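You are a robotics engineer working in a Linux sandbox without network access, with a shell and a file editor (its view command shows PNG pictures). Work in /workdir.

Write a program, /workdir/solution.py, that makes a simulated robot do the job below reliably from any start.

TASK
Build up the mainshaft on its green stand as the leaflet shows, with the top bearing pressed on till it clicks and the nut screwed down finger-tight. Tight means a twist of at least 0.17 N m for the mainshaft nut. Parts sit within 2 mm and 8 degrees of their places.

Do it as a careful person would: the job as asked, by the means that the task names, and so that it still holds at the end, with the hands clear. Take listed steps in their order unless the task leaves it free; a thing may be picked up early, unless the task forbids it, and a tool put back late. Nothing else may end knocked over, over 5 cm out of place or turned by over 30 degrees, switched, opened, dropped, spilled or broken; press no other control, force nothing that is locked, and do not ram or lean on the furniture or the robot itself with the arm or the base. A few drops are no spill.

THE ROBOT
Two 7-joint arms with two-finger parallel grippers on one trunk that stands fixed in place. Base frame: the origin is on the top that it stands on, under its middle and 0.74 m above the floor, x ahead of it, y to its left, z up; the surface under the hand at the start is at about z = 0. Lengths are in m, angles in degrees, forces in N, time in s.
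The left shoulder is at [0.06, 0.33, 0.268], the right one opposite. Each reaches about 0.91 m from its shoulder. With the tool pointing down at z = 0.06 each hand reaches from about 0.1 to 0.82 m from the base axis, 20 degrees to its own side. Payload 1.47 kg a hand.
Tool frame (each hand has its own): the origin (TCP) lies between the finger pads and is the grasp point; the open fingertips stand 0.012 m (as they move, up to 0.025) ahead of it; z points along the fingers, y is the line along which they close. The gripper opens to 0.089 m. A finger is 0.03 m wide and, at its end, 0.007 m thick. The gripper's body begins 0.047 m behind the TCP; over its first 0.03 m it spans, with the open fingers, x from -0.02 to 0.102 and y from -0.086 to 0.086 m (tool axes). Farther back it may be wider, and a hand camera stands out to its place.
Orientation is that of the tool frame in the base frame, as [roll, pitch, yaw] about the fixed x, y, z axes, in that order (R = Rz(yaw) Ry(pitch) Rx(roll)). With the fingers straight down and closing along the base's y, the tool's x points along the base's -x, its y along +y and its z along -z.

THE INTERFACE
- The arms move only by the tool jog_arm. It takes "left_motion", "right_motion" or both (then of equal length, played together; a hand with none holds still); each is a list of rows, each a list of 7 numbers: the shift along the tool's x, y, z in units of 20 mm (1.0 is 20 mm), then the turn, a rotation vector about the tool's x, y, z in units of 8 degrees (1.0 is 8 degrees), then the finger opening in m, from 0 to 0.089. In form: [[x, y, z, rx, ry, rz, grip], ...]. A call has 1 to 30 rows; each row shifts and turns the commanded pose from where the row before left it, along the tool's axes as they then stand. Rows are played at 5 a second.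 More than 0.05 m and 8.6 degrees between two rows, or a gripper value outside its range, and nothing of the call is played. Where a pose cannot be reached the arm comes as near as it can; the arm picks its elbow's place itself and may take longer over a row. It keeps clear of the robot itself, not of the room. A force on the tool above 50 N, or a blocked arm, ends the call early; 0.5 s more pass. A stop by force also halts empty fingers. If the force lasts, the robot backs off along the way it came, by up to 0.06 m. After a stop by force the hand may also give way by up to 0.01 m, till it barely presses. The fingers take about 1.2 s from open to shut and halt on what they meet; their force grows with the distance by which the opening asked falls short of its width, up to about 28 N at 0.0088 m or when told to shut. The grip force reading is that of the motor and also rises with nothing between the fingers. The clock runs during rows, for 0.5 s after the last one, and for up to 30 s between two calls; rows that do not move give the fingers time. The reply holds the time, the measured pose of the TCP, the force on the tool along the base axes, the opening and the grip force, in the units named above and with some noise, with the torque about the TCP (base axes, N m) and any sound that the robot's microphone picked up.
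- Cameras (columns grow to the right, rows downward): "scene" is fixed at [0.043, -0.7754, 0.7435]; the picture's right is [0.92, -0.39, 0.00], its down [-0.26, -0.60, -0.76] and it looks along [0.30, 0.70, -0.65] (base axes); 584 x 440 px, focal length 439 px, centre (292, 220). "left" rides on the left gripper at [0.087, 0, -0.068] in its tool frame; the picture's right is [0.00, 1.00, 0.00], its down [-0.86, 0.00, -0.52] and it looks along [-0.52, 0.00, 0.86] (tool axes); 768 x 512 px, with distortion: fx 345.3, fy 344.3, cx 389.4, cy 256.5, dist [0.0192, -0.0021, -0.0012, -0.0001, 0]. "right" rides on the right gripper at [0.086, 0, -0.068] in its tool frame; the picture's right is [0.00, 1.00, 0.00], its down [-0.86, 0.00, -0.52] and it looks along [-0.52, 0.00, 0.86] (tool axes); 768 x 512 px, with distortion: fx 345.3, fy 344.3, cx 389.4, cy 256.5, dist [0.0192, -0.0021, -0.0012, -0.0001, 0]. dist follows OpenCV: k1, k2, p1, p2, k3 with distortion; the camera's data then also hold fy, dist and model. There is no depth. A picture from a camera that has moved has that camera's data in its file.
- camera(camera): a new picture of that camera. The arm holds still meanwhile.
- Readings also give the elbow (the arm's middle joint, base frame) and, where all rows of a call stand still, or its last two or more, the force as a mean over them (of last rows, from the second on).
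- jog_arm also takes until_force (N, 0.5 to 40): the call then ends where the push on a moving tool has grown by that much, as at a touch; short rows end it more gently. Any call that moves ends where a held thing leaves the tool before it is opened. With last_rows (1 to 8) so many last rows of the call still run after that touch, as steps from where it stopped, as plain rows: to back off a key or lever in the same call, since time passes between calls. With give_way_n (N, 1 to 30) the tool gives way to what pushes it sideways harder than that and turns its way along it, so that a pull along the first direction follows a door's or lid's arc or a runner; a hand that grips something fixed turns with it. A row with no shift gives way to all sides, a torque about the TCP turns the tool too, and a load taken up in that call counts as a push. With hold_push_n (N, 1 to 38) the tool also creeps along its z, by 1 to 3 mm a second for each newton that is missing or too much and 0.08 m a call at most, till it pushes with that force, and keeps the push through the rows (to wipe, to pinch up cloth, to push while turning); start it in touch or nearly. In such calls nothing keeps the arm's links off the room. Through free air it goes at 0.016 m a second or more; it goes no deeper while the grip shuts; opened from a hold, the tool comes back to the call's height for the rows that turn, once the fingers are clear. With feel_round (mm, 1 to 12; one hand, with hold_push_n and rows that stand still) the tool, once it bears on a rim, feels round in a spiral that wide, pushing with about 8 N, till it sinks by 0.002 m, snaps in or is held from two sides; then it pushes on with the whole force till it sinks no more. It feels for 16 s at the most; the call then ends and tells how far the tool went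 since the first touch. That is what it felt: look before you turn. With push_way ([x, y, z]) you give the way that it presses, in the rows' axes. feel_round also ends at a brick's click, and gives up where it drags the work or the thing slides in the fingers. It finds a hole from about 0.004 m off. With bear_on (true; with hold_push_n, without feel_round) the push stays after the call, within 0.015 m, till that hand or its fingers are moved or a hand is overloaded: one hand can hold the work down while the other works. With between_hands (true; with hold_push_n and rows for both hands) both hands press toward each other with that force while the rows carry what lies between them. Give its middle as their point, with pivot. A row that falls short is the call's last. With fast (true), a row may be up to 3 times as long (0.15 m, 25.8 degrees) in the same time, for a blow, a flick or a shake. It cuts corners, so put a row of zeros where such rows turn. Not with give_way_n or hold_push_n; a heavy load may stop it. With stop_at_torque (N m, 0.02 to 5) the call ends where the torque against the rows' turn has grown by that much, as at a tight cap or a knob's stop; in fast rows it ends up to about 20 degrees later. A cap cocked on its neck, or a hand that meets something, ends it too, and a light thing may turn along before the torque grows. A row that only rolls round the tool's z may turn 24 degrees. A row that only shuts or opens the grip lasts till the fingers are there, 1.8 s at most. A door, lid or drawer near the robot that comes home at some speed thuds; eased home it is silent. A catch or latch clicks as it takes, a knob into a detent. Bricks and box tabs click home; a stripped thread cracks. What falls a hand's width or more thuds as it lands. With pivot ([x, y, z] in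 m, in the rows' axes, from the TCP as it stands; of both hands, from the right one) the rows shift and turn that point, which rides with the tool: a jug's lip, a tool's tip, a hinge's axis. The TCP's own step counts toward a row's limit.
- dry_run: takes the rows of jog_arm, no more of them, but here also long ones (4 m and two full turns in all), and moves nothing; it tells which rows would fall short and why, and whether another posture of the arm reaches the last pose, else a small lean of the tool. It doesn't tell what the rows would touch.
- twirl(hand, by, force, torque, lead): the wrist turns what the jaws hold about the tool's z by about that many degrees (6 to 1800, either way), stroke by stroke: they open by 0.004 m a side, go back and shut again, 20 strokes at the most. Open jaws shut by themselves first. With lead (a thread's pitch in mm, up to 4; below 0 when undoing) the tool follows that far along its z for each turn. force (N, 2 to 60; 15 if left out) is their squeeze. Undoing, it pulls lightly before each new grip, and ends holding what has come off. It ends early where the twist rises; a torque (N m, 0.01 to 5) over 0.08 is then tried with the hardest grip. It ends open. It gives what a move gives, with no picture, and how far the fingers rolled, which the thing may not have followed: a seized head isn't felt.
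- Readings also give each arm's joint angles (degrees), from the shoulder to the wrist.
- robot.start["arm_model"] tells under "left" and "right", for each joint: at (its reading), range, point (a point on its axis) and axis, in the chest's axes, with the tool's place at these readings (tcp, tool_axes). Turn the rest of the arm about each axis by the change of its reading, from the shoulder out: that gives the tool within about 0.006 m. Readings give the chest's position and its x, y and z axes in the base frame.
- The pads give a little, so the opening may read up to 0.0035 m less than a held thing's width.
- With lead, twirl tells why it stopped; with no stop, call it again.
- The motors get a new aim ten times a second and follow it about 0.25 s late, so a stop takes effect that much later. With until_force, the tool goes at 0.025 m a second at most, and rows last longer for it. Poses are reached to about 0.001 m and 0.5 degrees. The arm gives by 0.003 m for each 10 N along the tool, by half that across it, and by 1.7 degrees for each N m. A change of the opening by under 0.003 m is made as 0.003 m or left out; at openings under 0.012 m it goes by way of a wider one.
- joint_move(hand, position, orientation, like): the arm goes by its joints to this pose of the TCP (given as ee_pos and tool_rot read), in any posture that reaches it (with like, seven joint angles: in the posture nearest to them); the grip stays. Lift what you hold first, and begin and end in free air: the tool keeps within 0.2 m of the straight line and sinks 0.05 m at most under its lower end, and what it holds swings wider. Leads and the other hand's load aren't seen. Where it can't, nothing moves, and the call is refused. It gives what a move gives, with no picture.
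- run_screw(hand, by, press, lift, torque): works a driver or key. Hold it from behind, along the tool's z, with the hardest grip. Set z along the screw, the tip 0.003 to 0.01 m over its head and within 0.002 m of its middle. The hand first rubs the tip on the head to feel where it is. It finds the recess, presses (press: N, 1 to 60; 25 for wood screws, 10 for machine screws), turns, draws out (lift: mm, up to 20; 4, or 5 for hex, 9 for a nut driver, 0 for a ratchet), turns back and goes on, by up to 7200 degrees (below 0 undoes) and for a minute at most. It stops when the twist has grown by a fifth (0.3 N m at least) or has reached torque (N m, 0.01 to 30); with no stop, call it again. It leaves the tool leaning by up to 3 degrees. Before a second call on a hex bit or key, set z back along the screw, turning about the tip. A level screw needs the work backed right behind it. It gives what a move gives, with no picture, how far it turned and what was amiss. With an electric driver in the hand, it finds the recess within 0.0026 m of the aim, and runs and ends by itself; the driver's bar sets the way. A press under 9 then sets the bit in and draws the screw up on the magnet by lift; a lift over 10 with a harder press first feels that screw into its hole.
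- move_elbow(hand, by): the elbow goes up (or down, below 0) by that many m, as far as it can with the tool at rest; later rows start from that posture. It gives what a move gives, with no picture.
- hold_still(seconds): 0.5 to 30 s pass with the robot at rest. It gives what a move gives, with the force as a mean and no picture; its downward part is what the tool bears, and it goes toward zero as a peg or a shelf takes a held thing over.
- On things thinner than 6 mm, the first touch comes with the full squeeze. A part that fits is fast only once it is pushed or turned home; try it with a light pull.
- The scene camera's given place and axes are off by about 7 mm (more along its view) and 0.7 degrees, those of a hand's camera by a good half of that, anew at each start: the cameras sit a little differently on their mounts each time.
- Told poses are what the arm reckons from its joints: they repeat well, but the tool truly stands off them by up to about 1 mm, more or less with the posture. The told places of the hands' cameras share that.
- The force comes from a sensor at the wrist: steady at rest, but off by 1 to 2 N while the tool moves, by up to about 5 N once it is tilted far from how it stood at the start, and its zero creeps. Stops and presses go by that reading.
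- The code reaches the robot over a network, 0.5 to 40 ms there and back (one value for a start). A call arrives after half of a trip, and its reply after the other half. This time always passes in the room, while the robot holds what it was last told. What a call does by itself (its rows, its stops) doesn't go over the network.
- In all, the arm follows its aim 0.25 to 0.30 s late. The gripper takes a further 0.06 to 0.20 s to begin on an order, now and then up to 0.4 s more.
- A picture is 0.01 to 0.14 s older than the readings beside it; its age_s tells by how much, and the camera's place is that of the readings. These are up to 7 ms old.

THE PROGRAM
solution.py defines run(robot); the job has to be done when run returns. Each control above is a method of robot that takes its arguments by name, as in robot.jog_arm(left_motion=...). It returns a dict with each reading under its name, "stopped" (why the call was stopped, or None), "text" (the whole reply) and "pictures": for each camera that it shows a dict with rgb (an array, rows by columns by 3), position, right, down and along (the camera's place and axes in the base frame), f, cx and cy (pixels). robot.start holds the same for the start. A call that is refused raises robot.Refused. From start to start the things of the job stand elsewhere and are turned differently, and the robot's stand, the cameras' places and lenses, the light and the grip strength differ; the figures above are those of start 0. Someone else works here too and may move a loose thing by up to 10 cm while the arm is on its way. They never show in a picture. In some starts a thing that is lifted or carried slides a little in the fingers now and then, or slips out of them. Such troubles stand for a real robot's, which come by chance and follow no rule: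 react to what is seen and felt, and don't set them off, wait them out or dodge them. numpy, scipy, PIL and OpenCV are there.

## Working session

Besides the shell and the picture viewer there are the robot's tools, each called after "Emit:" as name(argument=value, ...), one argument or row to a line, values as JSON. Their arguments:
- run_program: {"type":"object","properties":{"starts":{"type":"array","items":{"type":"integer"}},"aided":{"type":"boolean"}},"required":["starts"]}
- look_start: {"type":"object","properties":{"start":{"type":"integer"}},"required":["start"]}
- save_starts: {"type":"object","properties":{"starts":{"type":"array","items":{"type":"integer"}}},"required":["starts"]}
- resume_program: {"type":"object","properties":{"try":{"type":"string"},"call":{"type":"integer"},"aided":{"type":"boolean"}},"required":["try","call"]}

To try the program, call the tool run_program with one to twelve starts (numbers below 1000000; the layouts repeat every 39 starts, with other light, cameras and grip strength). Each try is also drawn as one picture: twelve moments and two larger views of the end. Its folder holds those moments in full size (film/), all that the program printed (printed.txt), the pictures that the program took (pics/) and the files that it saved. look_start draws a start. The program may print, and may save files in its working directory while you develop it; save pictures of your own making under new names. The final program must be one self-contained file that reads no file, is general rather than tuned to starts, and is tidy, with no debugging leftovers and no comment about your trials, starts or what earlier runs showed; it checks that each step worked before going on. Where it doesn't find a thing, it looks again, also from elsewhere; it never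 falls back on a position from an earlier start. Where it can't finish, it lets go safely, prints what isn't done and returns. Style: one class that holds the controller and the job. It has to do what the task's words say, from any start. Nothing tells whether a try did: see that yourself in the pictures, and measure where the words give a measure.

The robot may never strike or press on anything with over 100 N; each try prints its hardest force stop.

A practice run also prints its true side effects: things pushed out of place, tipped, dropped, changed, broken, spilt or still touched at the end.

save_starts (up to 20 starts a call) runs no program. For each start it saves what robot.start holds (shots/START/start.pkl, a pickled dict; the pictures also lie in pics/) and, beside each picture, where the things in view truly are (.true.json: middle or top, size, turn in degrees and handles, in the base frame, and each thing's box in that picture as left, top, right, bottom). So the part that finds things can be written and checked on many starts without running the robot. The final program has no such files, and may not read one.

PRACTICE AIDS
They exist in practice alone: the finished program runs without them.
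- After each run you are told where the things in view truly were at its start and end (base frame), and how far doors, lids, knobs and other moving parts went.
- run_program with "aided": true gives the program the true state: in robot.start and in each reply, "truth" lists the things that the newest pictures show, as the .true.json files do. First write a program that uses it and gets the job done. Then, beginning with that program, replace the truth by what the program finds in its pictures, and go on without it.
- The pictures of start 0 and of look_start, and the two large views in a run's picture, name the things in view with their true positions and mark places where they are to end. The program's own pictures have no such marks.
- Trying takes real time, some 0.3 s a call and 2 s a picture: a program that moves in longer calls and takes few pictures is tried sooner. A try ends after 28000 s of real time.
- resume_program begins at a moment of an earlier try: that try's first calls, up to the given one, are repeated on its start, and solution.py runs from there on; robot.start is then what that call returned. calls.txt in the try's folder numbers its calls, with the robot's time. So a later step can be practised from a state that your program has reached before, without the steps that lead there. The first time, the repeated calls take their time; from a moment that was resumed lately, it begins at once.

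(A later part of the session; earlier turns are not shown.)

```bash
cd /workdir; cat src/c4_find.py
```

```text
    # ------------------------------------------------------------- finding things

    def mosaic(self, views, points, measure):
        """What the measure gives for the pictures as they lie on a grid, averaged; and how well each cell is seen."""
        total, weights = 0.0, 0.0
        for view in views:
            flat, seen = self.from_above(view, view.rgb, points)
            weight = seen * np.maximum(self.unit(view.eye - points)[..., 2] - 0.55, 0) ** 2
            if weight.any():
                total, weights = total + weight * measure(view, flat, seen), weights + weight
        return total / (weights + np.full(points.shape[:2], 0.01)), weights

    def find_boards(self):
        def wood(view, flat, _):
            return np.linalg.norm(self.tint(view, cv2.blur(flat, (2, 2)))[..., :2] - WOOD, axis=2) < 0.13

        points = self.bench_grid(0.002, BOARD)
        mask = cv2.morphologyEx((self.mosaic(self.views, points, wood)[0] > 0.5).astype(np.uint8),
                                cv2.MORPH_OPEN, np.ones((7, 7)))
        self.boards = []
        for outline in cv2.findContours(mask, cv2.RETR_EXTERNAL, cv2.CHAIN_APPROX_SIMPLE)[0]:
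            (column, row), sides, angle = cv2.minAreaRect(outline)
            if min(sides) > 80:
                self.boards.append(Record(centre=points[0, 0, :2] + 0.002 * np.array([row, column]), yaw=-angle,
                                          half=0.001 * (np.array(sides[::-1]) + 1)))

    def round_places(self, points):
        """The places on the grid round which the pictures show circular edges, and how clearly; the best first."""
        x, y = np.meshgrid(*[np.arange(-16.0, 17)] * 2)
        square = np.maximum(x * x + y * y, 1)
        rings = [np.exp(-(np.sqrt(square) - radius) ** 2) for radius in np.arange(4, 16, 1.25)]

        def roundness(view, flat, seen):
            field = self.edge_field(flat, faint=0.06) * seen[..., None]
            along, across = cv2.split(field)
            answers = [cv2.filter2D(along, -1, ring * (x * x - y * y) / square / ring.sum())
                       + cv2.filter2D(across, -1, ring * 2 * x * y / square / ring.sum()) for ring in rings]
            return cv2.dilate(np.linalg.norm(np.maximum(answers, 0), axis=0), np.ones((3, 3)))

        return self.peaks(points, cv2.GaussianBlur(self.mosaic(self.views, points, roundness)[0], (0, 0), 1.5))

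    def changed_places(self):
        """The places where something shows that was not there at the first look, and how clearly; the best first."""
        def detail(_, flat, seen):
            shade, seen = np.log(flat.mean(axis=2, dtype=np.float32) + 12), seen.astype(np.float32)
            around = cv2.GaussianBlur(shade * seen, (0, 0), 7) / (cv2.GaussianBlur(seen, (0, 0), 7) + 1e-4)
            return cv2.GaussianBlur(shade, (0, 0), 1) - around

        if self.first_look is None:
            return []
        points, window = self.bench_grid(0.002, 0), np.ones((3, 3))
        points[..., 2] = self.ground_height(points, 0)
        before, seen_before = self.mosaic(self.first_look.views, points, detail)
        now, seen = self.mosaic(self.views, points, detail)
        change = np.maximum(np.maximum(now - cv2.dilate(before, window), cv2.erode(before, window) - now), 0)
        change = 10 * np.minimum(cv2.GaussianBlur(change * (np.minimum(seen, seen_before) > 0.02), (0, 0), 4),
                                 cv2.GaussianBlur(np.abs(now), (0, 0), 4))
        return self.peaks(points, change * np.where(self.astray(points), 0.2, 1))

    def peaks(self, points, votes):
        """The places off the shaft at which the votes peak, with these votes; the best first."""
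        peaks = ((votes == cv2.dilate(votes, np.ones((11, 11)))) & (votes > 0.15)
                 & (np.linalg.norm(points[..., :2] - self.stand, axis=-1) > 0.036))
        return sorted(zip(points[peaks], votes[peaks]), key=lambda pair: -pair[1])

    def astray(self, points):
        """Which of the points lie on the leaflet or by the bench's other work."""
        ahead, aside = points[..., 0] - self.stand[0], np.abs(points[..., 1] - self.stand[1])
        return (aside > 0.46) | ((ahead > 0.21) & (aside < 0.25))

    def miscolour(self, part, patches):
        """How far the colour of the part's top is from that of its kind; a glint may have paled it."""
        radius, height, red, blue, darkest, brightest = FACES[part.kind]
        around = np.radians(np.arange(0, 360, 15))[:, None]
        ring = (part.centre + (height / 1000 - KINDS[part.kind].height / 2) * part.axis
                + radius / 1000 * (np.cos(around) * part.mark + np.sin(around) * np.cross(part.axis, part.mark)))
        if self.lies(part):
            ring, red, blue, darkest, brightest = part.centre + 0.2 * (ring - ring.mean(axis=0)), 0, 0, -3, 1
        tints = np.array([np.median(self.tint(p.view, self.sample(p.view.rgb, self.project(p.view, ring))), axis=0)
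                          for p in patches])
        paled = np.linspace(0, 1.15, 24)
        allowed = paled >= np.interp(tints[:, 2:], (-0.1, 0.5), (0.65, 0))
        off = np.linalg.norm(tints[:, None, :2] - paled[:, None] * (red, blue), axis=2) + 9 * ~allowed
        glint = 0.7 if len(patches) < 3 else 0
        return (max(np.median(off.min(axis=1)) - 0.08, 0) + 0.5 * max(darkest - np.median(tints[:, 2]), 0)
                + 0.5 * max(tints[:, 2].min() - brightest - glint, 0))

    @staticmethod
    def lowest(part):
        """The height of the part's lowest point."""
        kind = KINDS[part.kind]
        return part.centre[2] - (kind.height * abs(part.axis[2]) + kind.width * np.hypot(*part.axis[:2])) / 2

    def judged(self, part, patches):
        """The part with its score lessened where its colour or its height over the ground is amiss."""
        lowest = self.lowest(part)
        support = self.ground_height(part.centre[None])[0] + PEDESTAL * (KINDS[part.kind].height < 0.008)
        afloat = max(lowest - support - 0.004, -0.005 - lowest, 0)
        part.raw = part.score, self.miscolour(part, patches), afloat  # DEBUG
        part.score = part.score - 40 * afloat - self.miscolour(part, patches)
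        return part

    def guesses(self, views, place, kinds):
        """The likeliest fits of parts of these kinds that stand or lean at the place."""
        patches = self.best_patches(views, place, 0.042, 5)
        ground, found = self.ground_height(place[None])[0], []
        for name in kinds if patches else ():
            kind = KINDS[name]
            middle = np.r_[place[:2], ground + kind.height / 2 + 0.007 * (kind.height < 0.008)]
            part = Record(kind=name, centre=middle, axis=UP, mark=AHEAD)
            part = self.fit(part, patches[:3], (0.003, 0.003, 0.002, 0.12, 0.12, 0.3), rounds=4, tries=120)
            found.append(self.judged(part, patches))
        return [self.refit(part, patches, ((0.002, 0.1), (0.003, 0.25)))
                for part in sorted(found, key=lambda part: -part.score)[:4] if part.score > 0.2]

    def fallen_guesses(self, views, place, kinds):
        """The likeliest fits of parts of these kinds that lean or lie on their side at the place."""
        patches, found = self.best_patches(views, np.r_[place[:2], place[2] + 0.015], 0.042, 5), []
        for name in kinds if len(patches) > 1 else ():
            for lean, doubt, step in ((20, 0.15, 60), (45, 0.15, 45), (90, 0.03, 30)):
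                starts = []
                for yaw in range(0, 360, step):
                    level = self.turn(UP, yaw)
                    part = Record(kind=name, centre=place, axis=self.turn(level[:, 1], lean) @ UP, mark=level[:, 1])
                    part.centre = place + (place[2] - self.lowest(part)) * UP
                    spread = (0.007, 0.007, 0.001 + doubt / 50, 0.4 if lean == 90 else 0.2, doubt, 0.2)
                    starts.append(self.fit(part, patches[:3], spread, level, rounds=4, tries=300))
                starts.sort(key=lambda part: -part.score)
                found += [self.refit(part, patches, ((0.003, 0.1),)) for part in starts[:len(starts) // 4]]
        return found

    def refit(self, part, patches, doubts):
        """The best of several fits, one for each doubt about the part's place (m) and lean (radians)."""
        fits = [self.fit(part, patches, (shift, shift, shift, lean, lean, 0.25), self.axes_of(part))
                for shift, lean in doubts]
        return max((self.judged(fit, patches) for fit in fits), key=lambda fit: fit.score)

    def fixture(self, part):
        """How well a fit is explained by what was there at the first look: a pedestal, or the same edges."""
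        if self.first_look is None:
            return 0.0
        for old in self.first_look.parts:
            if np.linalg.norm((old.centre - part.centre)[:2]) < 0.008:
                return 0.25 * (old.kind != part.kind and KINDS[old.kind].height < 0.008)
        patches = self.best_patches(self.first_look.views, part.centre, 0.042, 4)
        return np.clip(self.agreement(part, patches, np.zeros((1, 6)), 1)[0][0], 0, 0.35)

    def merit(self, part, votes):
        """How likely a fit is a real part: less so astray, on a fixture, in an odd pose, or where none was."""
        refuted = sum(kind == part.kind and np.linalg.norm(place - part.centre) < 0.02 for kind, place in self.refuted)
        odd = part.kind in UPTURNED.values() or 0.2 < abs(part.axis[2]) < 0.87
        return (part.score + 0.5 * min(votes, 0.7) - 0.25 * self.astray(part.centre) - self.fixture(part)
                - 0.15 * odd - 0.15 * refuted)

    def find_parts(self):
        """Finds the parts that are still needed in the pictures of the bench."""
        most = len(self.needed) + 8
        searches = [(self.guesses, self.round_places(self.bench_grid(0.002, 0.022))[:most])] * 3
        searches.append((self.fallen_guesses, self.changed_places()[:most]))
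        guesses, self.parts = [], []
        for turn, (guess, places) in enumerate(searches):
            sure = [part for part in self.parts if part.score > 0.62 - 0.12 * (part.kind == "hub")]
            kinds = [name for name in dict.fromkeys(self.needed) if self.lacks(name, sure)]
            likely = [part for part in self.parts if part.score > 0.55]
            kinds += [UPTURNED[name] for name in UPTURNED if turn >= 2 and self.lacks(name, likely)]
            for place, votes in places:
                if self.stands_apart(place, sure):
                    guesses += [(self.merit(part, votes), part) for part in guess(self.views, place, kinds)
                                if part.score > 0.2]
            self.parts = []
            for merit, part in sorted(guesses, key=lambda pair: -pair[0]):
                if (merit > 0.45 and self.stands_apart(part.centre, self.parts)
                        and self.lacks(self.upright(part.kind), self.parts)):
                    self.parts.append(part)
        self.dbg = guesses  # DEBUG
        for part in self.parts:
            self.set_level(part)
        if self.first_look is None:
            self.first_look = Record(views=self.views, parts=[Record(**vars(part)) for part in self.parts])

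    @staticmethod
    def upright(name):
        return name.split()[0]

    def lacks(self, name, parts):
        """Whether more parts of this kind are needed than these."""
        return sum(self.upright(part.kind) == name for part in parts) < self.needed.count(name)

    @staticmethod
    def lies(part):
        """Whether the part lies on its side."""
        return abs(part.axis[2]) < 0.5

    @staticmethod
    def stands_apart(place, parts):
        return all(np.linalg.norm((place - part.centre)[:2]) > KINDS[part.kind].width / 2 + 0.005 for part in parts)

    def set_level(self, part, eye=None):
        """Takes a part that hardly leans as level, and any part as resting on the ground or pedestal just under it."""
        if self.angle(part.axis, UP) < 7:
            part.axis, part.mark = UP, self.unit(part.mark * (1, 1, 0))
        ground, height = self.ground_height(part.centre[None])[0], KINDS[part.kind].height
        errors = np.array([0, ground, BOARD + PEDESTAL * (height < 0.008)]) - self.lowest(part)
        error, ray = errors[np.argmin(np.abs(errors))], UP if eye is None else eye - part.centre
        if abs(error) < 0.0035 or errors[0] > 0:
            part.centre = part.centre + error * ray / ray[2]

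    def find_clutter(self):
        """Marks what else stands on the bench, and the bare places on which a part can be put down."""
        def strange(view, flat, _):
            tint = self.tint(view, flat)
            rough = cv2.blur(np.abs(tint[..., 2] - cv2.blur(tint[..., 2], (3, 3))), (3, 3))
            return (np.linalg.norm(tint[..., :2] - on_board[..., None] * WOOD, axis=2) > 0.12) | (rough > 0.06)

        points = self.bench_grid(0.004, 0.012)
        on_board = self.ground_height(points) > 0
        odd, weights = self.mosaic(self.views, points, strange)
        known = np.minimum(self.room_distance(points), self.post_distance(points, self.part_posts()))
        edges = cv2.morphologyEx(on_board.astype(np.uint8), cv2.MORPH_GRADIENT, np.ones((9, 9))) > 0
        on_plate = (np.abs(points[..., :2] - self.stand) < 0.06).all(axis=-1)
        other = ndimage.binary_opening((odd > 0.6) & (known > 0.015) & ~edges & ~on_plate, np.ones((2, 2)))
        spots = points[::2, ::2][other[::2, ::2]]
        self.clutter = np.c_[spots[:, :2], np.tile((0.005, 0.085), (len(spots), 1))]
        room = 0.004 * ndimage.distance_transform_edt(np.pad((odd < 0.4) & (weights > 0.05) & ~edges & ~on_plate, 1))
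        self.bare = points[::6, ::6][room[1:-1:6, 1:-1:6] > 0.042]
        self.dbg = odd, other, room[1:-1, 1:-1] > 0.042  # DEBUG

    def locate_shaft(self, hand, views):
        """Finds the shaft's tip as this arm reckons it, in its pictures from all sides."""
        tip = Record(kind="tip", centre=np.r_[self.stand, SHAFT_TOP - 0.01], axis=UP, mark=AHEAD)
        patches = [self.patch(Record(**{**vars(view), "blockers": NOTHING}), tip.centre, 0.035) for view in views]
        fits = [self.fit(tip, patches, (0.006, 0.006, 0.0007, 1e-4, 1e-4, 1e-4), tries=300) for _ in range(4)]
        tip = max(fits, key=lambda fit: fit.score)
        print("tip", hand, (tip.centre * 1000).round(1), [round(f.score, 2) for f in fits])  # DEBUG
        if tip.score < 0.33:
            self.arms[hand].grey = None
            raise RuntimeError("the shaft's tip was not found")
        self.arms[hand].shaft = self.arms[hand].tip = self.stand = tip.centre[:2]
        self.arms[hand].over_shaft = True

    def survey(self):
        """Looks the bench over with both hands; a hand that does so for the first time also checks its camera."""
        if self.stand is None:
            self.find_stand()
        height, self.views = self.random.uniform(0.24, 0.3) if self.views else 0.3, []
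        cells = self.bench_grid(0.03, 0.015)[2:-1, 1:-1].reshape(-1, 3)
        for hand, arm in sorted(self.arms.items(), key=lambda item: self.parked(item[0])):
            self.park(HANDS[hand == "left"])
            circle = self.circle_shaft(hand) if arm.grey is None else []
            views = circle + self.look_over(hand, cells[cells[:, 1] * arm.side < 0.04], height, 8)
            if arm.grey is None and len(views) > 2:
                self.calibrate(hand, views, len(circle))
                if circle:
                    self.locate_shaft(hand, circle)
            self.views += views if arm.grey is not None else []
        self.study()
        self.surveyed = True

    def study(self):
        self.find_boards()
        self.find_parts()
        self.find_clutter()

    def sight(self, hand, part, doubts):
        """Takes a close picture of a part and sets its pose right; a view along its axis doesn't tell its lean."""
        patch = self.patch(self.picture(hand), part.centre, 0.055)
        lean = 0.01 if abs(self.unit(patch.view.eye - part.centre) @ part.axis) > 0.92 else 0.3
        fit = self.refit(part, [patch], [(doubt, min(60 * doubt, lean)) for doubt in doubts])
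        self.report_fit("sight", fit, patch)  # DEBUG
        if fit.score < 0.42 - 0.08 * (part.kind == "hub" or self.lies(part)):
            self.refuted.append((part.kind, part.centre))
            raise RuntimeError(f"the {KINDS[part.kind].name} is not where it was seen")
        self.set_level(fit, patch.view.eye)
        vars(part).update(vars(fit))

    def measure_held(self, hand):
        """Finds how the held part sits between the fingers; it has slid only where that fits clearly better."""
        held, (place, axes) = self.arms[hand].held, self.pose(hand)
        part = Record(kind=held.kind, centre=place + axes @ held.centre, axis=axes @ held.axis, mark=axes @ held.mark)
        view = self.picture(hand)
        view.blockers = NOTHING
        patches = [self.patch(view, part.centre, 0.045)]
        near, *far = [self.fit(part, patches, (shift, 0.0004, shift, 0.008, lean, 0.02), axes)
                      for shift, lean in ((0.001, 0.03), (0.003, 0.1), (0.006, 0.2), (0.006, 0.2), (0.008, 0.4))]
        ray = self.unit(near.centre - view.eye)
        near.centre = near.centre + 0.5 * ray * (ray @ (part.centre - near.centre))
        fit = max([near] + far, key=lambda fit: fit.score + 0.06 * (fit is near))
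        self.report_fit("held" + " FAR" * (fit is not near), fit, patches[0])  # DEBUG
        if fit.score < 0.3:
            raise RuntimeError(f"the {KINDS[held.kind].name} does not sit well in the fingers")
        held.centre, held.mark = axes.T @ (fit.centre - place) * (1, 0, 1), axes.T @ fit.mark
        held.axis = self.unit(axes.T @ fit.axis * (1, abs(axes[:, 1] @ fit.axis) > 0.06, 1))

    def shaft_views(self):
        """Two pictures of the shaft from different sides."""
        hand = min((hand for hand in HANDS if self.arms[hand].over_shaft), key=self.parked)
        arm, views = self.arms[hand], []
        self.park(HANDS[hand == "left"])
        wrist = np.clip(self.joints(hand)[6], -150, 150) + self.random.uniform(-10, 10)
        for angle in wrist - np.sign(wrist) * np.array([0, 130, 65]):
            if len(views) < 2 and self.travel(hand, np.r_[arm.watch[:6], angle]):
                views.append(self.picture(hand))
        if not views:
            raise RuntimeError("the shaft cannot be looked at")
        heights = np.arange(0.06, SHAFT_TOP - 0.005, 0.004)
        for view in views:
            view.blockers = np.array([(*arm.tip, z) for z in heights]), np.where(heights < SPLINE_TOP, 0.012, 0.0075)
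        return views

    def find_on_shaft(self, name, seat):
        """The part of this kind as it is seen on the shaft, at its seat or stuck above it."""
        kind, views, fits = KINDS[name], self.shaft_views(), []
        tip = self.arms[views[0].hand].tip
        play = SHAPES[name][0][0][0] / 1000 - 0.012
        starts = [(seat, 0.0006, 0.03)] + [(z, 0.001, 0.06) for z in np.arange(seat + 0.004, SHAFT_TOP + 0.004, 0.007)]
        starts += [(seat + rise, play / 2, 0.25) for rise in np.arange(0.003, 0.032, 0.002) if play > 0.002]
        for underside, shift, lean in starts:
            part = Record(kind=name, centre=np.r_[tip, underside + kind.height / 2], axis=UP, mark=AHEAD)
            patches = [self.patch(view, part.centre, 0.045) for view in views]
            spread = (shift, shift, 0.003, lean, lean, 0.3)
            fit = self.fit(part, patches, spread, rounds=7, tries=100 + round(600 * lean))
            fit.score -= self.miscolour(fit, patches) + 100 * max(seat + kind.height / 2 - 0.003 - fit.centre[2], 0)
            fit.aside = fit.centre[:2] - tip
            fits.append(fit)
        self.dbg = fits  # DEBUG
        best = max(fits, key=lambda fit: fit.score + 0.04 * (fit is fits[0]))
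        for view in views: self.report_fit("on shaft %.1f %.1f/%.2f" % (1000 * (best.centre[2] - kind.height / 2 - seat), 1000 * np.linalg.norm(best.aside), fits[0].score), best, self.patch(view, best.centre, 0.04))  # DEBUG
        return best

    def sits(self, part, height):
        """Whether a part on the shaft is level and centred, with its underside no higher than this."""
        return (part.centre[2] - KINDS[part.kind].height / 2 < height + 0.0028 and np.linalg.norm(part.aside) < 0.0025
                and self.angle(part.axis, UP) < 7)
```

```bash
cd /workdir; cat src/d_grasp.py
```

```text
    # ------------------------------------------------------------ choosing grasps

    def ground_height(self, points, margin=0.004):
        """Height of the bench, of a board or of the stand's plate under these points or just beside them."""
        slabs = self.boards + ([Record(centre=self.stand, yaw=0.0, half=0.05)] if self.stand is not None else [])
        height = np.zeros(points.shape[:-1])
        for slab in slabs:
            local = (points[..., :2] - slab.centre) @ self.turn(UP, slab.yaw)[:2, :2]
            height[(np.abs(local) < slab.half + margin).all(axis=-1)] = BOARD + 0.001 * (slab.centre is self.stand)
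        return height

    def grasp_pose(self, part, yaw, pitch, spare):
        """The tool pose whose fingers close across the part, or None where the ground is in their way."""
        kind = KINDS[part.kind]
        if self.lies(part):
            bearing = np.degrees(np.arctan2(part.axis[1], part.axis[0]))
            upright, period, point, most = np.eye(3), 180, part.centre - 0.008 * UP, 0.012
        else:
            axis = part.axis * np.sign(part.axis[2])
            upright, point = self.swing(UP, axis), part.centre + (kind.hold - kind.height / 2) * axis
            flat = upright.T @ part.mark
            bearing, period = (np.degrees(np.arctan2(flat[1], flat[0])) + 90, 60) if part.kind == "nut" else (yaw, 1)
            most = 0.6 * (kind.height - kind.hold) + 0.0003
        yaw = bearing + period * round((yaw - bearing) / period)
        axes, reach = upright @ self.down(yaw, pitch), self.tip_reach(kind.width)
        place = point - axes @ (np.clip(pitch * 0.0004, -0.007, 0.007), 0, reach)
        corners = place + np.array([(x, side * (kind.width / 2 + y), reach) for x in (-0.015, 0, 0.015)
                                    for y in (0.002, 0.005 + spare / 2) for side in (-1, 1)]) @ axes.T
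        lift = max(0.0, (self.ground_height(corners, spare / 4.5) + 0.001 - corners[:, 2]).max())
        return Record(place=place + lift * UP, axes=axes, yaw=yaw, pitch=pitch, spare=spare,
                      cost=abs(pitch) / 60 + 250 * lift + 2 * (self.lies(part) and pitch > -30)) if lift < most else None

    def reach_plans(self, hand, poses, opening, part=None, swivels=(0,), wrists=(0,), back=0.08, ahead=0.003,
                    way=None):
        """Ways for this hand to come straight in to one of these poses, the best first."""
        if not poses:
            return []
        places, axes = np.array([p.place for p in poses]), np.array([p.axes for p in poses])
        ways = self.unit(UP - axes[:, :, 2]) if way is None else np.tile(way, (len(poses), 1))
        near, soft, own = np.full((3, len(poses)), 1.0)
        for distance in (0, 0.015, 0.04, back / 2, back) + (-ahead / 2, -ahead) * bool(ahead > 0.09):
            balls, radii = self.hand_balls(hand, places + distance * ways, axes, opening, with_load=False)
            gaps = np.minimum(self.room_distance(balls), self.post_distance(balls, self.part_posts(part))) - radii
            bulk = radii > 0.01
            gaps[:, bulk] = np.minimum(gaps[:, bulk], balls[:, bulk, 2] - radii[bulk] - BOARD)
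            if distance < 0 or (way is not None and part is not None):
                gaps[:, len(BODY_BALLS):] = 1
            near = np.minimum(near, gaps.min(axis=1))
            soft = np.minimum(soft, (self.post_distance(balls, self.clutter) - radii).min(axis=1))
            own = np.minimum(own, (self.body_distance(balls) - radii).min(axis=1))
        kept = np.flatnonzero(near > 0.002)
        if not len(kept):
            return []
        q, index = self.postures(hand, places[kept], axes[kept], swivels, wrists)
        index = kept[index]
        hover, gap = q, np.full(len(q), 1.0)
        for distance in np.linspace(-ahead, back, 4):
            if not len(q):
                return []
            hover, valid = self.solve(hand, places[index] + distance * ways[index], axes[index], hover, rounds=6)
            gap = np.minimum(gap, self.clearance(hand, hover, opening))
            valid &= gap > 0.003
            q, hover, gap, index = q[valid], hover[valid], gap[valid], index[valid]
        plans = []
        for posture, above, room, i in zip(q, hover, gap, index):
            cost = (poses[i].cost + 2 * np.exp(-near[i] / 0.004) + 3 * np.exp(-room / 0.012)
                    + 60 * np.clip(0.01 - soft[i], 0, 0.03) + 150 * max(0.022 - own[i], 0) + max(posture[1], 0) / 100
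                    + abs(posture[2]) / 80 + abs(posture[4]) / 200 + abs(posture[6]) / 1000
                    + np.maximum(np.abs(posture[[3, 4, 6]]) - (168, 100, 140), 0).sum() / 30)
            plans.append(Record(**{**vars(poses[i]), "cost": cost}, hand=hand, hover=above, way=ways[i], back=back,
                                opening=opening))
        return sorted(plans, key=lambda plan: plan.cost)

    def grasp_plans(self, part):
        """Ways to take a part, the best first; awkward ones are only sought where plain ones fail."""
        width = KINDS[part.kind].width
        pitches = (-50, -42, -58) if self.lies(part) else (0, 8, 15, -15, -28, -40, -55)
        awkward = (0, 15, -15) if self.lies(part) else (-48, -62, -70)
        self.free_ahead = part.centre[0] + width / 2 + 0.018
        plans = []
        for some, swivels, wrists, spare, good in (
                (pitches[:1], (0,), (0,), 0.018, 0.6), (pitches[1:], (0,), (0, -70, 70), 0.018, 1.8),
                (pitches + awkward, (-30, 30, -60, 60), (0, -90, 90), 0.018, 2.8),
                (pitches + awkward, (0, -45, 45), (0,), 0.007, 0)):
            poses = [self.grasp_pose(part, yaw, pitch, spare) for yaw in range(0, 360, 15) for pitch in some]
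            poses = list({(round(pose.yaw) % 360, pose.pitch): pose for pose in poses if pose}.values())
            for hand, arm in self.arms.items():
                if arm.grey is not None and np.linalg.norm((part.centre - arm.point[0])[:2]) < 0.8:
                    for plan in self.reach_plans(hand, poses, width + spare, part, swivels, wrists):
                        plan.cost += (0.3 * (plan.pitch != 0) + 0.5 * (not arm.over_shaft) + 1.0 * (spare < 0.01)
                                      + self.random.uniform(0, self.mishaps))
                        plans.append(plan)
            plans.sort(key=lambda plan: plan.cost)
            if plans and plans[0].cost < good:
                break
        return plans

    def level_poses(self, held, middle, yaws):
        """Tool poses that hold the part level with its middle at this point."""
        poses = []
        for yaw in yaws:
            axes = self.swing(self.down(yaw) @ held.axis, UP) @ self.down(yaw)
            poses.append(Record(place=middle - axes @ held.centre, axes=axes, cost=0.0))
        return poses

    def shaft_plans(self, hand, held, low):
        """Ways to lower a held part onto the shaft, down to this height of its middle."""
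        arm = self.arms[hand]
        poses = self.level_poses(held, np.r_[arm.shaft, SHAFT_TOP + 0.004], range(0, 360, 20))
        for swivels in ((0,), (-30, 30, -60, 60)):
            plans = self.reach_plans(hand, poses, 0.05, swivels=swivels, back=0.05, ahead=SHAFT_TOP - low, way=UP)
            if plans:
                break
        for plan in plans:
            plan.cost += max(abs(plan.hover[6]) - 60, 0) / 50 + np.abs(plan.hover - self.joints(hand)).max() / 300
        return sorted(plans, key=lambda plan: plan.cost)
```

```bash
cd /workdir; cat src/e_job.py
```

```text
    # ------------------------------------------------------------ handling parts

    def go_to(self, plans, purpose):
        """Takes a hand to the start of the first of these plans that works, and returns that plan."""
        tried = []
        for plan in plans:
            hand = plan.hand
            if len(tried) < 12 and all(old.hand != hand or np.abs(plan.hover - old.hover).max() > 25
                                       or abs(plan.axes[2, 0] - old.axes[2, 0]) > 0.1 for old in tried):
                tried.append(plan)
                other = HANDS[hand == "left"]
                there = (self.arms[other].held is not None or self.park(other)) and self.travel(hand, plan.hover)
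                self.arms[hand].way_out = None
                self.check_hold(hand)
                if there and self.can_follow(hand, self.rows(hand, plan.place, plan.axes, plan.opening, 0.01)):
                    self.arms[hand].way_out = self.arms[hand].aim
                    return plan
                print("no way", there, hand, plan.hover.round())  # DEBUG
        raise RuntimeError(f"no way was found to {purpose}")

    def withdraw(self, hand):
        """Takes the hand straight back to where it came in from."""
        arm = self.arms[hand]
        if arm.way_out is not None:
            self.move(hand, arm.way_out[0], stride=0.025)
            arm.way_out = None

    def holds(self, hand):
        """Whether the fingers are shut on something as wide as the held part."""
        width = KINDS[self.arms[hand].held.kind].width
        return self.state[hand + "_grasp_force"] > 10 and abs(self.state[hand + "_gripper_width"] - width) < 0.0045

    def check_hold(self, hand):
        held = self.arms[hand].held
        if held is not None and not self.holds(hand):
            raise RuntimeError(f"the {KINDS[held.kind].name} slipped out of the fingers")

    def let_go(self, hand, spare=0.012):
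        arm = self.arms[hand]
        self.move(hand, opening=KINDS[arm.held.kind].width + spare)
        arm.held = None

    def approach(self, plan, part):
        """Closes in on a part under the camera's eye; returns the grasp, or None where the plan no longer fits."""
        kind = KINDS[part.kind]
        for back, doubts in ((0.035, (0.002, 0.004, 0.006, 0.009, 0.009)), (0.012, (0.001, 0.002, 0.004))):
            before = part.centre
            self.sight(plan.hand, part, doubts)
            pose = self.grasp_pose(part, plan.yaw, plan.pitch, plan.spare)
            if (pose is None or np.linalg.norm(part.centre - before) > 1.2 * doubts[-1] + 0.001
                    or np.linalg.norm(pose.place - plan.place) > 0.008 or np.abs(pose.axes - plan.axes).max() > 0.15):
                return None
            above = pose.place + (back + kind.height - kind.hold) * plan.way
            if not self.move(plan.hand, above, pose.axes, plan.opening, stride=0.025):
                return None
        return pose

    def close_on(self, hand, part, pose):
        """Feels its way down round the part and shuts the fingers; tells whether they hold it."""
        kind, arm = KINDS[part.kind], self.arms[hand]
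        growth = self.tip_reach(kind.width) - self.tip_reach(arm.opening)
        thin = kind.height < 0.008 and part.centre[2] - self.ground_height(part.centre[None])[0] < kind.height
        if not self.move(hand, pose.place - thin * (growth + 0.004) * UP, stride=0.01, until_force=5):
            self.report("touch %.1f" % (1000 * (arm.aim[0][2] - pose.place[2])), hand)  # DEBUG
            if self.pose(hand)[0][2] > pose.place[2] + 0.004:
                return False
            self.move(hand, arm.aim[0] + (growth + 0.0005) * UP)
        self.move(hand, opening=kind.width - 0.012)
        place, axes = self.pose(hand)
        axis = self.unit(axes.T @ part.axis * (1, 0, 1))
        flipped = axis[2] > 0.36 * axis[0]
        arm.held = Record(kind=UPTURNED.get(part.kind, part.kind) if flipped else part.kind,
                          centre=axes.T @ (part.centre - place) * (1, 0, 1),
                          axis=-axis if flipped else axis, mark=axes.T @ part.mark)
        self.report("closed", hand)  # DEBUG
        return self.holds(hand)

    def take(self, part):
        """Picks a part up from the bench; returns the hand that holds it."""
        name = KINDS[part.kind].name
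        for _ in range(5):
            plan = self.go_to(self.grasp_plans(part), "the " + name)
            hand, arm = plan.hand, self.arms[plan.hand]
            print("plan", hand, plan.yaw, plan.pitch, plan.spare, round(plan.cost, 2), plan.hover.round())  # DEBUG
            pose = self.approach(plan, part)
            if (pose and self.close_on(hand, part, pose)
                    and self.move(hand, arm.aim[0] + 0.02 * plan.way, stride=0.01) and self.holds(hand)):
                self.parts = [other for other in self.parts if other is not part]
                self.withdraw(hand)
                self.check_hold(hand)
                return hand
            if arm.held is not None:
                print(f"The grip on the {name} did not hold.")
                self.move(hand, pose.place, stride=0.01, until_force=3)
                self.let_go(hand, plan.spare)
            self.withdraw(hand)
        self.refuted.append((part.kind, part.centre))
        raise RuntimeError(f"the {name} could not be picked up")

    def put_down(self, hand):
        """Stands the held part on a bare place from which it can be taken to the shaft."""
        arm, held = self.arms[hand], self.arms[hand].held
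        kind = KINDS[held.kind]
        pitch = np.degrees(np.arctan2(-held.axis[0], -held.axis[2]))
        spots = self.bare[self.post_distance(self.bare, self.part_posts()) > 0.035]
        detour = (np.linalg.norm((spots - arm.aim[0])[:, :2], axis=1)
                  + 2 * np.abs(np.linalg.norm(spots[:, :2] - self.stand, axis=1) - 0.2))
        for spot in spots[np.argsort(detour)]:
            part = Record(kind=held.kind, centre=np.r_[spot[:2], self.ground_height(spot[None])[0] + kind.height / 2],
                          axis=UP, mark=AHEAD, score=1.0)
            poses = [Record(place=part.centre + 0.008 * UP - axes @ held.centre, axes=axes, cost=0.0)
                     for axes in (self.down(yaw, np.clip(pitch, -72, 22)) for yaw in range(0, 360, 20))]
            self.free_ahead = 0.0
            plans = self.reach_plans(hand, poses, kind.width + 0.012, wrists=(0, -70, 70), way=UP)
            if plans and plans[0].cost < 1.5 and any(plan.pitch == 0 and plan.cost < 1.2
                                                     for plan in self.grasp_plans(part)
                                                     if self.arms[plan.hand].over_shaft):
                break
        else:
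            raise RuntimeError(f"there is no room to put the {kind.name} down")
        plan = self.go_to(plans, f"put the {kind.name} down")
        self.move(hand, plan.place + 0.015 * UP, plan.axes, stride=0.02)
        self.move(hand, plan.place - 0.014 * UP, stride=0.005, until_force=3)
        self.report("put down pitch %.0f" % pitch, hand)  # DEBUG
        self.move(hand, arm.aim[0] + 0.001 * UP)
        flat = arm.aim[1] @ (0, 1, 0)
        part.mark = self.unit(np.cross(flat, UP))
        self.let_go(hand)
        self.withdraw(hand)
        self.parts.append(part)

    def turn_over(self, giver):
        """Passes the held part to the other hand, which takes it crosswise from its other side; returns that hand."""
        taker, held = HANDS[giver == "left"], self.arms[giver].held
        name, way = self.upright(held.kind), self.arms[taker].side * LEFT
        kind, lay, middle = KINDS[name], self.swing(UP, way), np.array([0.3, 0.0, 0.42])
        search = dict(swivels=(0, -30, 30), wrists=(-90, 90))
        poses = [Record(place=middle + lay @ pose.place, axes=lay @ pose.axes, cost=0.0)
                 for pose in self.level_poses(held, np.zeros(3), range(0, 360, 30))]
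        offer = self.go_to(self.reach_plans(giver, poses, kind.width, back=0.0, way=way, **search),
                           f"turn the {kind.name} over")
        across, spare = np.cross(way, offer.axes[:, 1]), 0.026
        place = middle + (kind.height / 2 - kind.hold - self.tip_reach(kind.width)) * way
        poses = [Record(place=place, axes=np.c_[np.cross(y, way), y, way], cost=0.0) for y in (across, -across)]
        plan = self.go_to(self.reach_plans(taker, poses, WIDE, back=0.13, way=-way, **search),
                          f"take the {kind.name} over")
        self.check_hold(giver)
        self.move(taker, place - 0.04 * way, opening=kind.width + spare)
        self.move(taker, place, stride=0.01, until_force=5)
        self.report("at handover", taker)  # DEBUG
        self.move(taker, opening=kind.width - 0.012)
        self.report("handed", taker)  # DEBUG
        self.arms[taker].held = Record(kind=name, centre=plan.axes.T @ (middle - self.pose(taker)[0]) * (1, 0, 1),
                                       axis=-UP, mark=LEFT)
        if not self.holds(taker):
            self.let_go(taker, spare)
            self.withdraw(taker)
            raise RuntimeError(f"the {kind.name} could not be turned over")
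        self.let_go(giver, spare)
        self.withdraw(taker)
        self.check_hold(taker)
        return taker

    # ------------------------------------------------------------ work at the shaft

    def on_shaft(self, hand, underside, axes=None):
        """Where the TCP stands when the held part is on the shaft with its underside at this height."""
        arm = self.arms[hand]
        axes = arm.aim[1] if axes is None else axes
        return np.r_[arm.shaft, underside + KINDS[arm.held.kind].height / 2] - axes @ arm.held.centre

    def underside(self, hand):
        """The height of the held part's underside."""
        place, axes = self.pose(hand)
        held = self.arms[hand].held
        return (place + axes @ held.centre)[2] - KINDS[held.kind].height / 2

    @staticmethod
    def deepest(held, seat):
        """The lowest height to which the palm lets a held part's underside go down the shaft."""
        lean, slope, depth = -held.axis[0], -held.axis[2], held.centre[2] + PALM
        if depth * lean - (0.02 + held.centre[0]) * slope > 0.016:
            return seat - 0.002
        room = min((depth - 0.008 * abs(lean)) / slope - 0.004, 0.07)
        return max(seat - 0.002, SHAFT_TOP - room - KINDS[held.kind].height / 2)

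    def hang_over_shaft(self, hand, seat):
        """Brings the held part over the shaft, level and centred; tells whether its hold allows that."""
        arm, held = self.arms[hand], self.arms[hand].held
        for _ in range(3):
            low = self.deepest(held, seat) + KINDS[held.kind].height / 2
            plans = self.shaft_plans(hand, held, low) if arm.over_shaft and -0.92 < held.axis[0] < 0.53 else []
            if not plans:
                return False
            self.go_to(plans, "the shaft")
            centre, axis = held.centre, held.axis
            self.measure_held(hand)
            if np.linalg.norm(held.centre - centre) < 0.005 and self.angle(held.axis, axis) < 5:
                break
        axes = self.swing(arm.aim[1] @ held.axis, UP) @ arm.aim[1]
        self.move_exactly(hand, self.on_shaft(hand, SHAFT_TOP + 0.004, axes), axes)
        self.check_hold(hand)
        return True

    def centre_by_touch(self, hand):
        """Touches the shaft's thread with four sides of the held part's bore, and takes the middle."""
        arm, held = self.arms[hand], self.arms[hand].held
        play = min(ring[0] for ring in SHAPES[held.kind][0]) / 1000 - 0.008 - 0.0015 * (held.kind in SPLINED)
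        if play < 0.002:
            return True
        if not self.move(hand, self.on_shaft(hand, 0.191), stride=0.005, until_force=4):
            return False
        across = arm.aim[1][:, 1]
        for way in (np.cross(across, UP), across):
            middle, touches = self.on_shaft(hand, 0.191), []
            for side in (way, -way):
                self.move(hand, middle + max(play - 0.003, 0) * side, stride=0.01)
                if self.move(hand, middle + (play + 0.005) * side, stride=0.0008, until_force=2.5):
                    return False
                self.check_hold(hand)
                touches.append((self.pose(hand)[0] - middle) @ way)
                self.report("gauge %.2f" % (touches[-1] * 1000), hand)  # DEBUG
            print("    GAUGE %s %s shift %.2f play %.2f/%.2f" % (held.kind, hand, 500 * sum(touches), 500 * (touches[0] - touches[1]), play * 1000))  # DEBUG
            arm.shaft = arm.shaft + 0.4 * np.mean(touches) * way[:2]
            held.centre = held.centre - 0.6 * np.mean(touches) * (arm.aim[1].T @ way)
        self.move(hand, self.on_shaft(hand, 0.191), stride=0.01)
        return True

    def lower(self, hand, seat):
        """Lowers the held part as far as the palm allows, or till it touches; tells whether it is past all steps."""
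        held = self.arms[hand].held
        deepest = self.deepest(held, seat)
        self.move(hand, self.on_shaft(hand, deepest), stride=0.0025, until_force=4)
        self.report(f"lower {deepest*1000:.1f} -> {self.underside(hand)*1000:.1f}", hand)  # DEBUG
        self.check_hold(hand)
        if deepest < 0.12:
            return self.underside(hand) < seat + 0.0045
        slack = 0.009 if held.kind == "washer" else 0.004
        return self.underside(hand) < max(CATCHES.get(held.kind, seat), SPLINE_TOP - 0.012) + slack

    def mesh_splines(self, hand, seat):
        """Feels at three angles how deep the part sinks on the pointed splines, and turns it to the gaps."""
        first, heights, gap = self.arms[hand].aim[1], [self.underside(hand)], 0.0
        for attempt, twist in enumerate((20, -20, 0, 3, -3)):
            if attempt == 2:
                gap = np.degrees(np.angle(-np.array(heights) @ np.exp(2j * np.pi * np.array([0, 1, -1]) / 3))) / 6
            self.move(hand, self.on_shaft(hand, SPLINE_TOP + 0.004))
            axes = self.turn(UP, gap + twist) @ first
            self.move_exactly(hand, self.on_shaft(hand, SPLINE_TOP + 0.004, axes), axes)
            if self.lower(hand, seat):
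                return True
            heights.append(self.underside(hand))
        return False

    def feel_in(self, hand, seat):
        """Lets the held part feel for the shaft's middle where it has caught on a step."""
        arm, height = self.arms[hand], self.underside(hand)
        self.push(hand, 4, 3, feel_round=3, push_way=(arm.aim[1].T @ -UP).tolist())
        self.report(f"felt -> {self.underside(hand)*1000:.1f}", hand)  # DEBUG
        self.check_hold(hand)
        if self.underside(hand) < height - 0.002:
            arm.held.centre += arm.aim[1].T @ ((self.on_shaft(hand, 0) - arm.aim[0]) * (1, 1, 0))
        return self.lower(hand, seat)

    def lead_down(self, hand, seat):
        """Leads the held part from over the shaft past its steps; tells whether it got there."""
        name, self.sounds = self.arms[hand].held.kind, ""
        if not self.centre_by_touch(hand):
            return False
        if seat <= SPLINE_TOP:
            self.move_exactly(hand, self.on_shaft(hand, 0.19 if name == "bearing" else SPLINE_TOP + 0.003))
        self.peek(hand)  # DEBUG
        through = self.lower(hand, seat)
        for _ in range(2):
            if not through and name in SPLINED and self.underside(hand) < SPLINE_TOP + 0.005:
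                through = self.mesh_splines(hand, seat)
            if not through:
                through = self.feel_in(hand, seat)
        if through and SHAPES[name][0][0][0] > 15:
            self.move_exactly(hand, self.on_shaft(hand, self.underside(hand)))
            self.peek(hand)  # DEBUG
        return through

    def slip_on(self, hand, seat):
        """Slips the held part onto the shaft, or else puts it down for a better hold."""
        if self.arms[hand].held.kind in UPTURNED.values():
            hand = self.turn_over(hand)
        for _ in range(3):
            if not self.hang_over_shaft(hand, seat):
                break
            if self.lead_down(hand, seat):
                self.on_the_shaft = True
                self.let_go(hand)
                self.withdraw(hand)
                return
            self.withdraw(hand)
        self.put_down(hand)

    def hand_at_shaft(self, opening):
        """Brings an empty hand over the shaft with its fingers straight down, and returns it."""
        hands = sorted((hand for hand in HANDS if self.arms[hand].over_shaft), key=self.parked)
        plan = self.go_to([plan for hand in hands for plan in self.shaft_plans(hand, EMPTY, 0.185)[:20]], "the shaft")
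        self.move_exactly(plan.hand, np.r_[self.arms[plan.hand].shaft, SHAFT_TOP + 0.035], plan.axes)
        self.move(plan.hand, opening=opening)
        return plan.hand

    def take_off(self, part):
        """Takes hold of a part that has stuck on the shaft and lifts it off; returns the hand, or None.

        Deep down the hand has to lean, so that the palm passes the shaft; it can then lead the part to its seat.
        """
        kind, done = KINDS[part.kind], STEPS[:len(STEPS) - len(self.needed)]
        floor = max([STEPS[0][1]] + [seat + top / 1000 for name, seat in done for _, outer, _, top in SHAPES[name][0]
                                     if outer / 1000 > kind.width / 2 - 0.0015])
        depth = min(kind.height / 2 + 0.003, 0.007)
        corner = np.r_[part.centre[:2], max(part.centre[2] - depth, floor + 0.0015)]
        opening, poses = min(kind.width + 0.026, WIDE), []
        for yaw in range(0, 360, 15):
            for pitch in (0, 41, 47, 53):
                axes = self.down(yaw, pitch)
                lean = self.angle(part.axis, -axes[:, 2])
                if lean < 64:
                    place = corner - axes @ (0.014 * (pitch > 0), 0, self.tip_reach(kind.width))
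                    cost = (pitch > 0) * (0.5 + abs(lean - 45) / 20) + 6 * abs(axes[:, 1] @ part.axis)
                    poses.append(Record(place=place, axes=axes, cost=cost))
        back = SHAFT_TOP + 0.03 - part.centre[2] + kind.height / 2
        plans = [plan for hand in HANDS if self.arms[hand].over_shaft
                 for plan in self.reach_plans(hand, poses, opening, part, (0, -30, 30), (0, -70, 70), back, way=UP)]
        plan = self.go_to(sorted(plans, key=lambda plan: plan.cost), f"the {kind.name} on the shaft")
        hand, arm = plan.hand, self.arms[plan.hand]
        print("take off", hand, (plan.axes.T @ part.axis).round(2), plan.axes[2, 0].round(2), round(plan.cost, 2), plan.hover.round())  # DEBUG
        self.move(hand, opening=opening)
        if (self.close_on(hand, part, plan)
                and self.move(hand, arm.way_out[0], stride=0.005, until_force=12) and self.holds(hand)):
            self.on_the_shaft = False
            return hand
        if arm.held is not None:
            self.let_go(hand)
        self.withdraw(hand)
        return None

    def press_bearing(self):
        """Presses the bearing with both fingertips; tells whether it has clicked home."""
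        hand = self.hand_at_shaft(0.023)
        arm = self.arms[hand]
        top = CATCHES["bearing"] + KINDS["bearing"].height + self.tip_reach(arm.opening)
        self.move(hand, np.r_[arm.shaft, top - 0.008], stride=0.005, until_force=5)
        self.report("on bearing", hand)  # DEBUG
        on_bearing = self.pose(hand)[0][2] < top + 0.004
        for force in (26, 33):
            if on_bearing and "snap" not in self.sounds:
                self.push(hand, force, 15)
                self.report("pressed", hand)  # DEBUG
        for _ in range(2):
            self.move(hand, arm.aim[0] + 0.008 * UP)
        self.withdraw(hand)
        return "snap" in self.sounds

    def tighten_nut(self, nut):
        """Screws the nut down; tells whether it has come tight."""
        kind = KINDS["nut"]
        hand = self.hand_at_shaft(kind.width + 0.014)
        arm = self.arms[hand]
        height = np.clip(nut.centre[2] - kind.height / 2, STEPS[-1][1], CATCHES["nut"]) + kind.hold
        self.move(hand, np.r_[arm.shaft, height + self.tip_reach(kind.width)], stride=0.01, until_force=5)
        tight = False
        for _ in range(5):
            self.note(self.robot.twirl(hand=hand, by=1080, lead=NUT_PITCH, torque=NUT_TORQUE, force=20))
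            self.report("twirl", hand)  # DEBUG
            tight = "torque" in (self.state["stopped"] or "")
            arm.aim = self.pose(hand)
            self.move(hand, opening=kind.width + 0.014)
            axes = self.chain(hand, np.r_[self.joints(hand)[:6], 0])[3][0]
            if tight or not self.move(hand, np.r_[arm.shaft, arm.aim[0][2]], self.swing(axes[:, 2], -UP) @ axes):
                break
        self.withdraw(hand)
        return tight

    def see_home(self, name, seat):
        """Makes sure that the part on the shaft has got to its seat; else takes it off and tries anew.

        A bearing that slides down to its seat but will not click there is upside down.
        """
        part = self.find_on_shaft(name, seat)
        seated = self.sits(part, CATCHES.get(name, seat))
        if seated and name in CATCHES:
            fast = self.press_bearing() if name == "bearing" else self.tighten_nut(part)
            part = self.find_on_shaft(name, seat)
            if fast and not self.sits(part, seat):
                raise RuntimeError(f"the {KINDS[name].name} is not down on its seat")
            if fast:
                return True
        elif seated:
            return True
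        print(f"The {KINDS[name].name} does not sit right and is taken off again.")
        hand = self.take_off(part)
        if hand is not None:
            self.slip_on(self.turn_over(hand) if seated and name == "bearing" else hand, seat)
        return False

    # ------------------------------------------------------------------- the job

    def fetch(self, name):
        """Picks up a part of this kind; returns the hand that holds it."""
        found = [part for part in self.parts if self.upright(part.kind) == name]
        if not found:
            raise RuntimeError(f"the {KINDS[name].name} was not found")
        return self.take(max(found, key=lambda part: part.score))

    def clear_stand(self):
        """Moves away parts that lie so near the shaft that the stack would hang over them."""
        for part in list(self.parts):
            if np.linalg.norm(part.centre[:2] - self.stand) < 0.075:
                self.put_down(self.take(part))

    def do_step(self, name, seat):
        """Does one step of the leaflet, taking it up again where an earlier attempt broke off."""
        if not self.surveyed:
            self.survey()
        if self.on_the_shaft is None:
            least = 0.25 if self.lacks(name, self.parts) else 0.55
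            self.on_the_shaft = bool(self.find_on_shaft(name, seat).score > least)
        if not self.stack_top and not self.on_the_shaft:
            self.clear_stand()
        for _ in range(6):
            if not self.on_the_shaft:
                self.slip_on(self.fetch(name), seat)
            if self.on_the_shaft and self.see_home(name, seat):
                self.stack_top, self.on_the_shaft = max(self.stack_top, seat + KINDS[name].height), False
                self.needed.remove(name)
                return
        raise RuntimeError(f"the {KINDS[name].name} does not go onto its seat")

    def recover(self):
        """Frees both hands safely after a mishap."""
        for hand, arm in self.arms.items():
            arm.aim = self.pose(hand)
            if arm.held is not None:
                aside = np.linalg.norm(arm.aim[0][:2] - self.stand)
                if self.holds(hand) and (aside > 0.03 or self.underside(hand) > SHAFT_TOP - 0.003):
                    self.withdraw(hand)
                    with suppress(*self.failures):
                        self.put_down(hand)
            if arm.held is not None:
                if np.linalg.norm(self.pose(hand)[0][:2] - self.stand) < 0.06:
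                    self.on_the_shaft = None
                elif self.holds(hand):
                    arm.way_out = arm.aim
                    self.move(hand, arm.aim[0] * (1, 1, 0), stride=0.01, until_force=3)
                self.let_go(hand)
            self.withdraw(hand)
        self.surveyed = bool(self.on_the_shaft)

    def build(self):
        """Goes through the leaflet's steps and folds the arms away."""
        while self.needed and self.mishaps < 7:
            name, seat = STEPS[-len(self.needed)]
            print("==", name, self.state["time"])  # DEBUG
            try:
                self.do_step(name, seat)
                self.mishaps = 0
            except self.failures as why:
                if not isinstance(why, RuntimeError): print(__import__("traceback").format_exc())  # DEBUG
                print(f"Mishap: {why}.")
                self.mishaps += 1
                self.recover()
        for hand in HANDS:
            self.park(hand)
        if self.needed:
            print("Not done: " + ", ".join(KINDS[name].name for name in self.needed) + ".")
        else:
            print("The mainshaft is built up, with the bearing pressed home and the nut tight.")


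def run(robot):
    MainshaftBuilder(robot).build()
```

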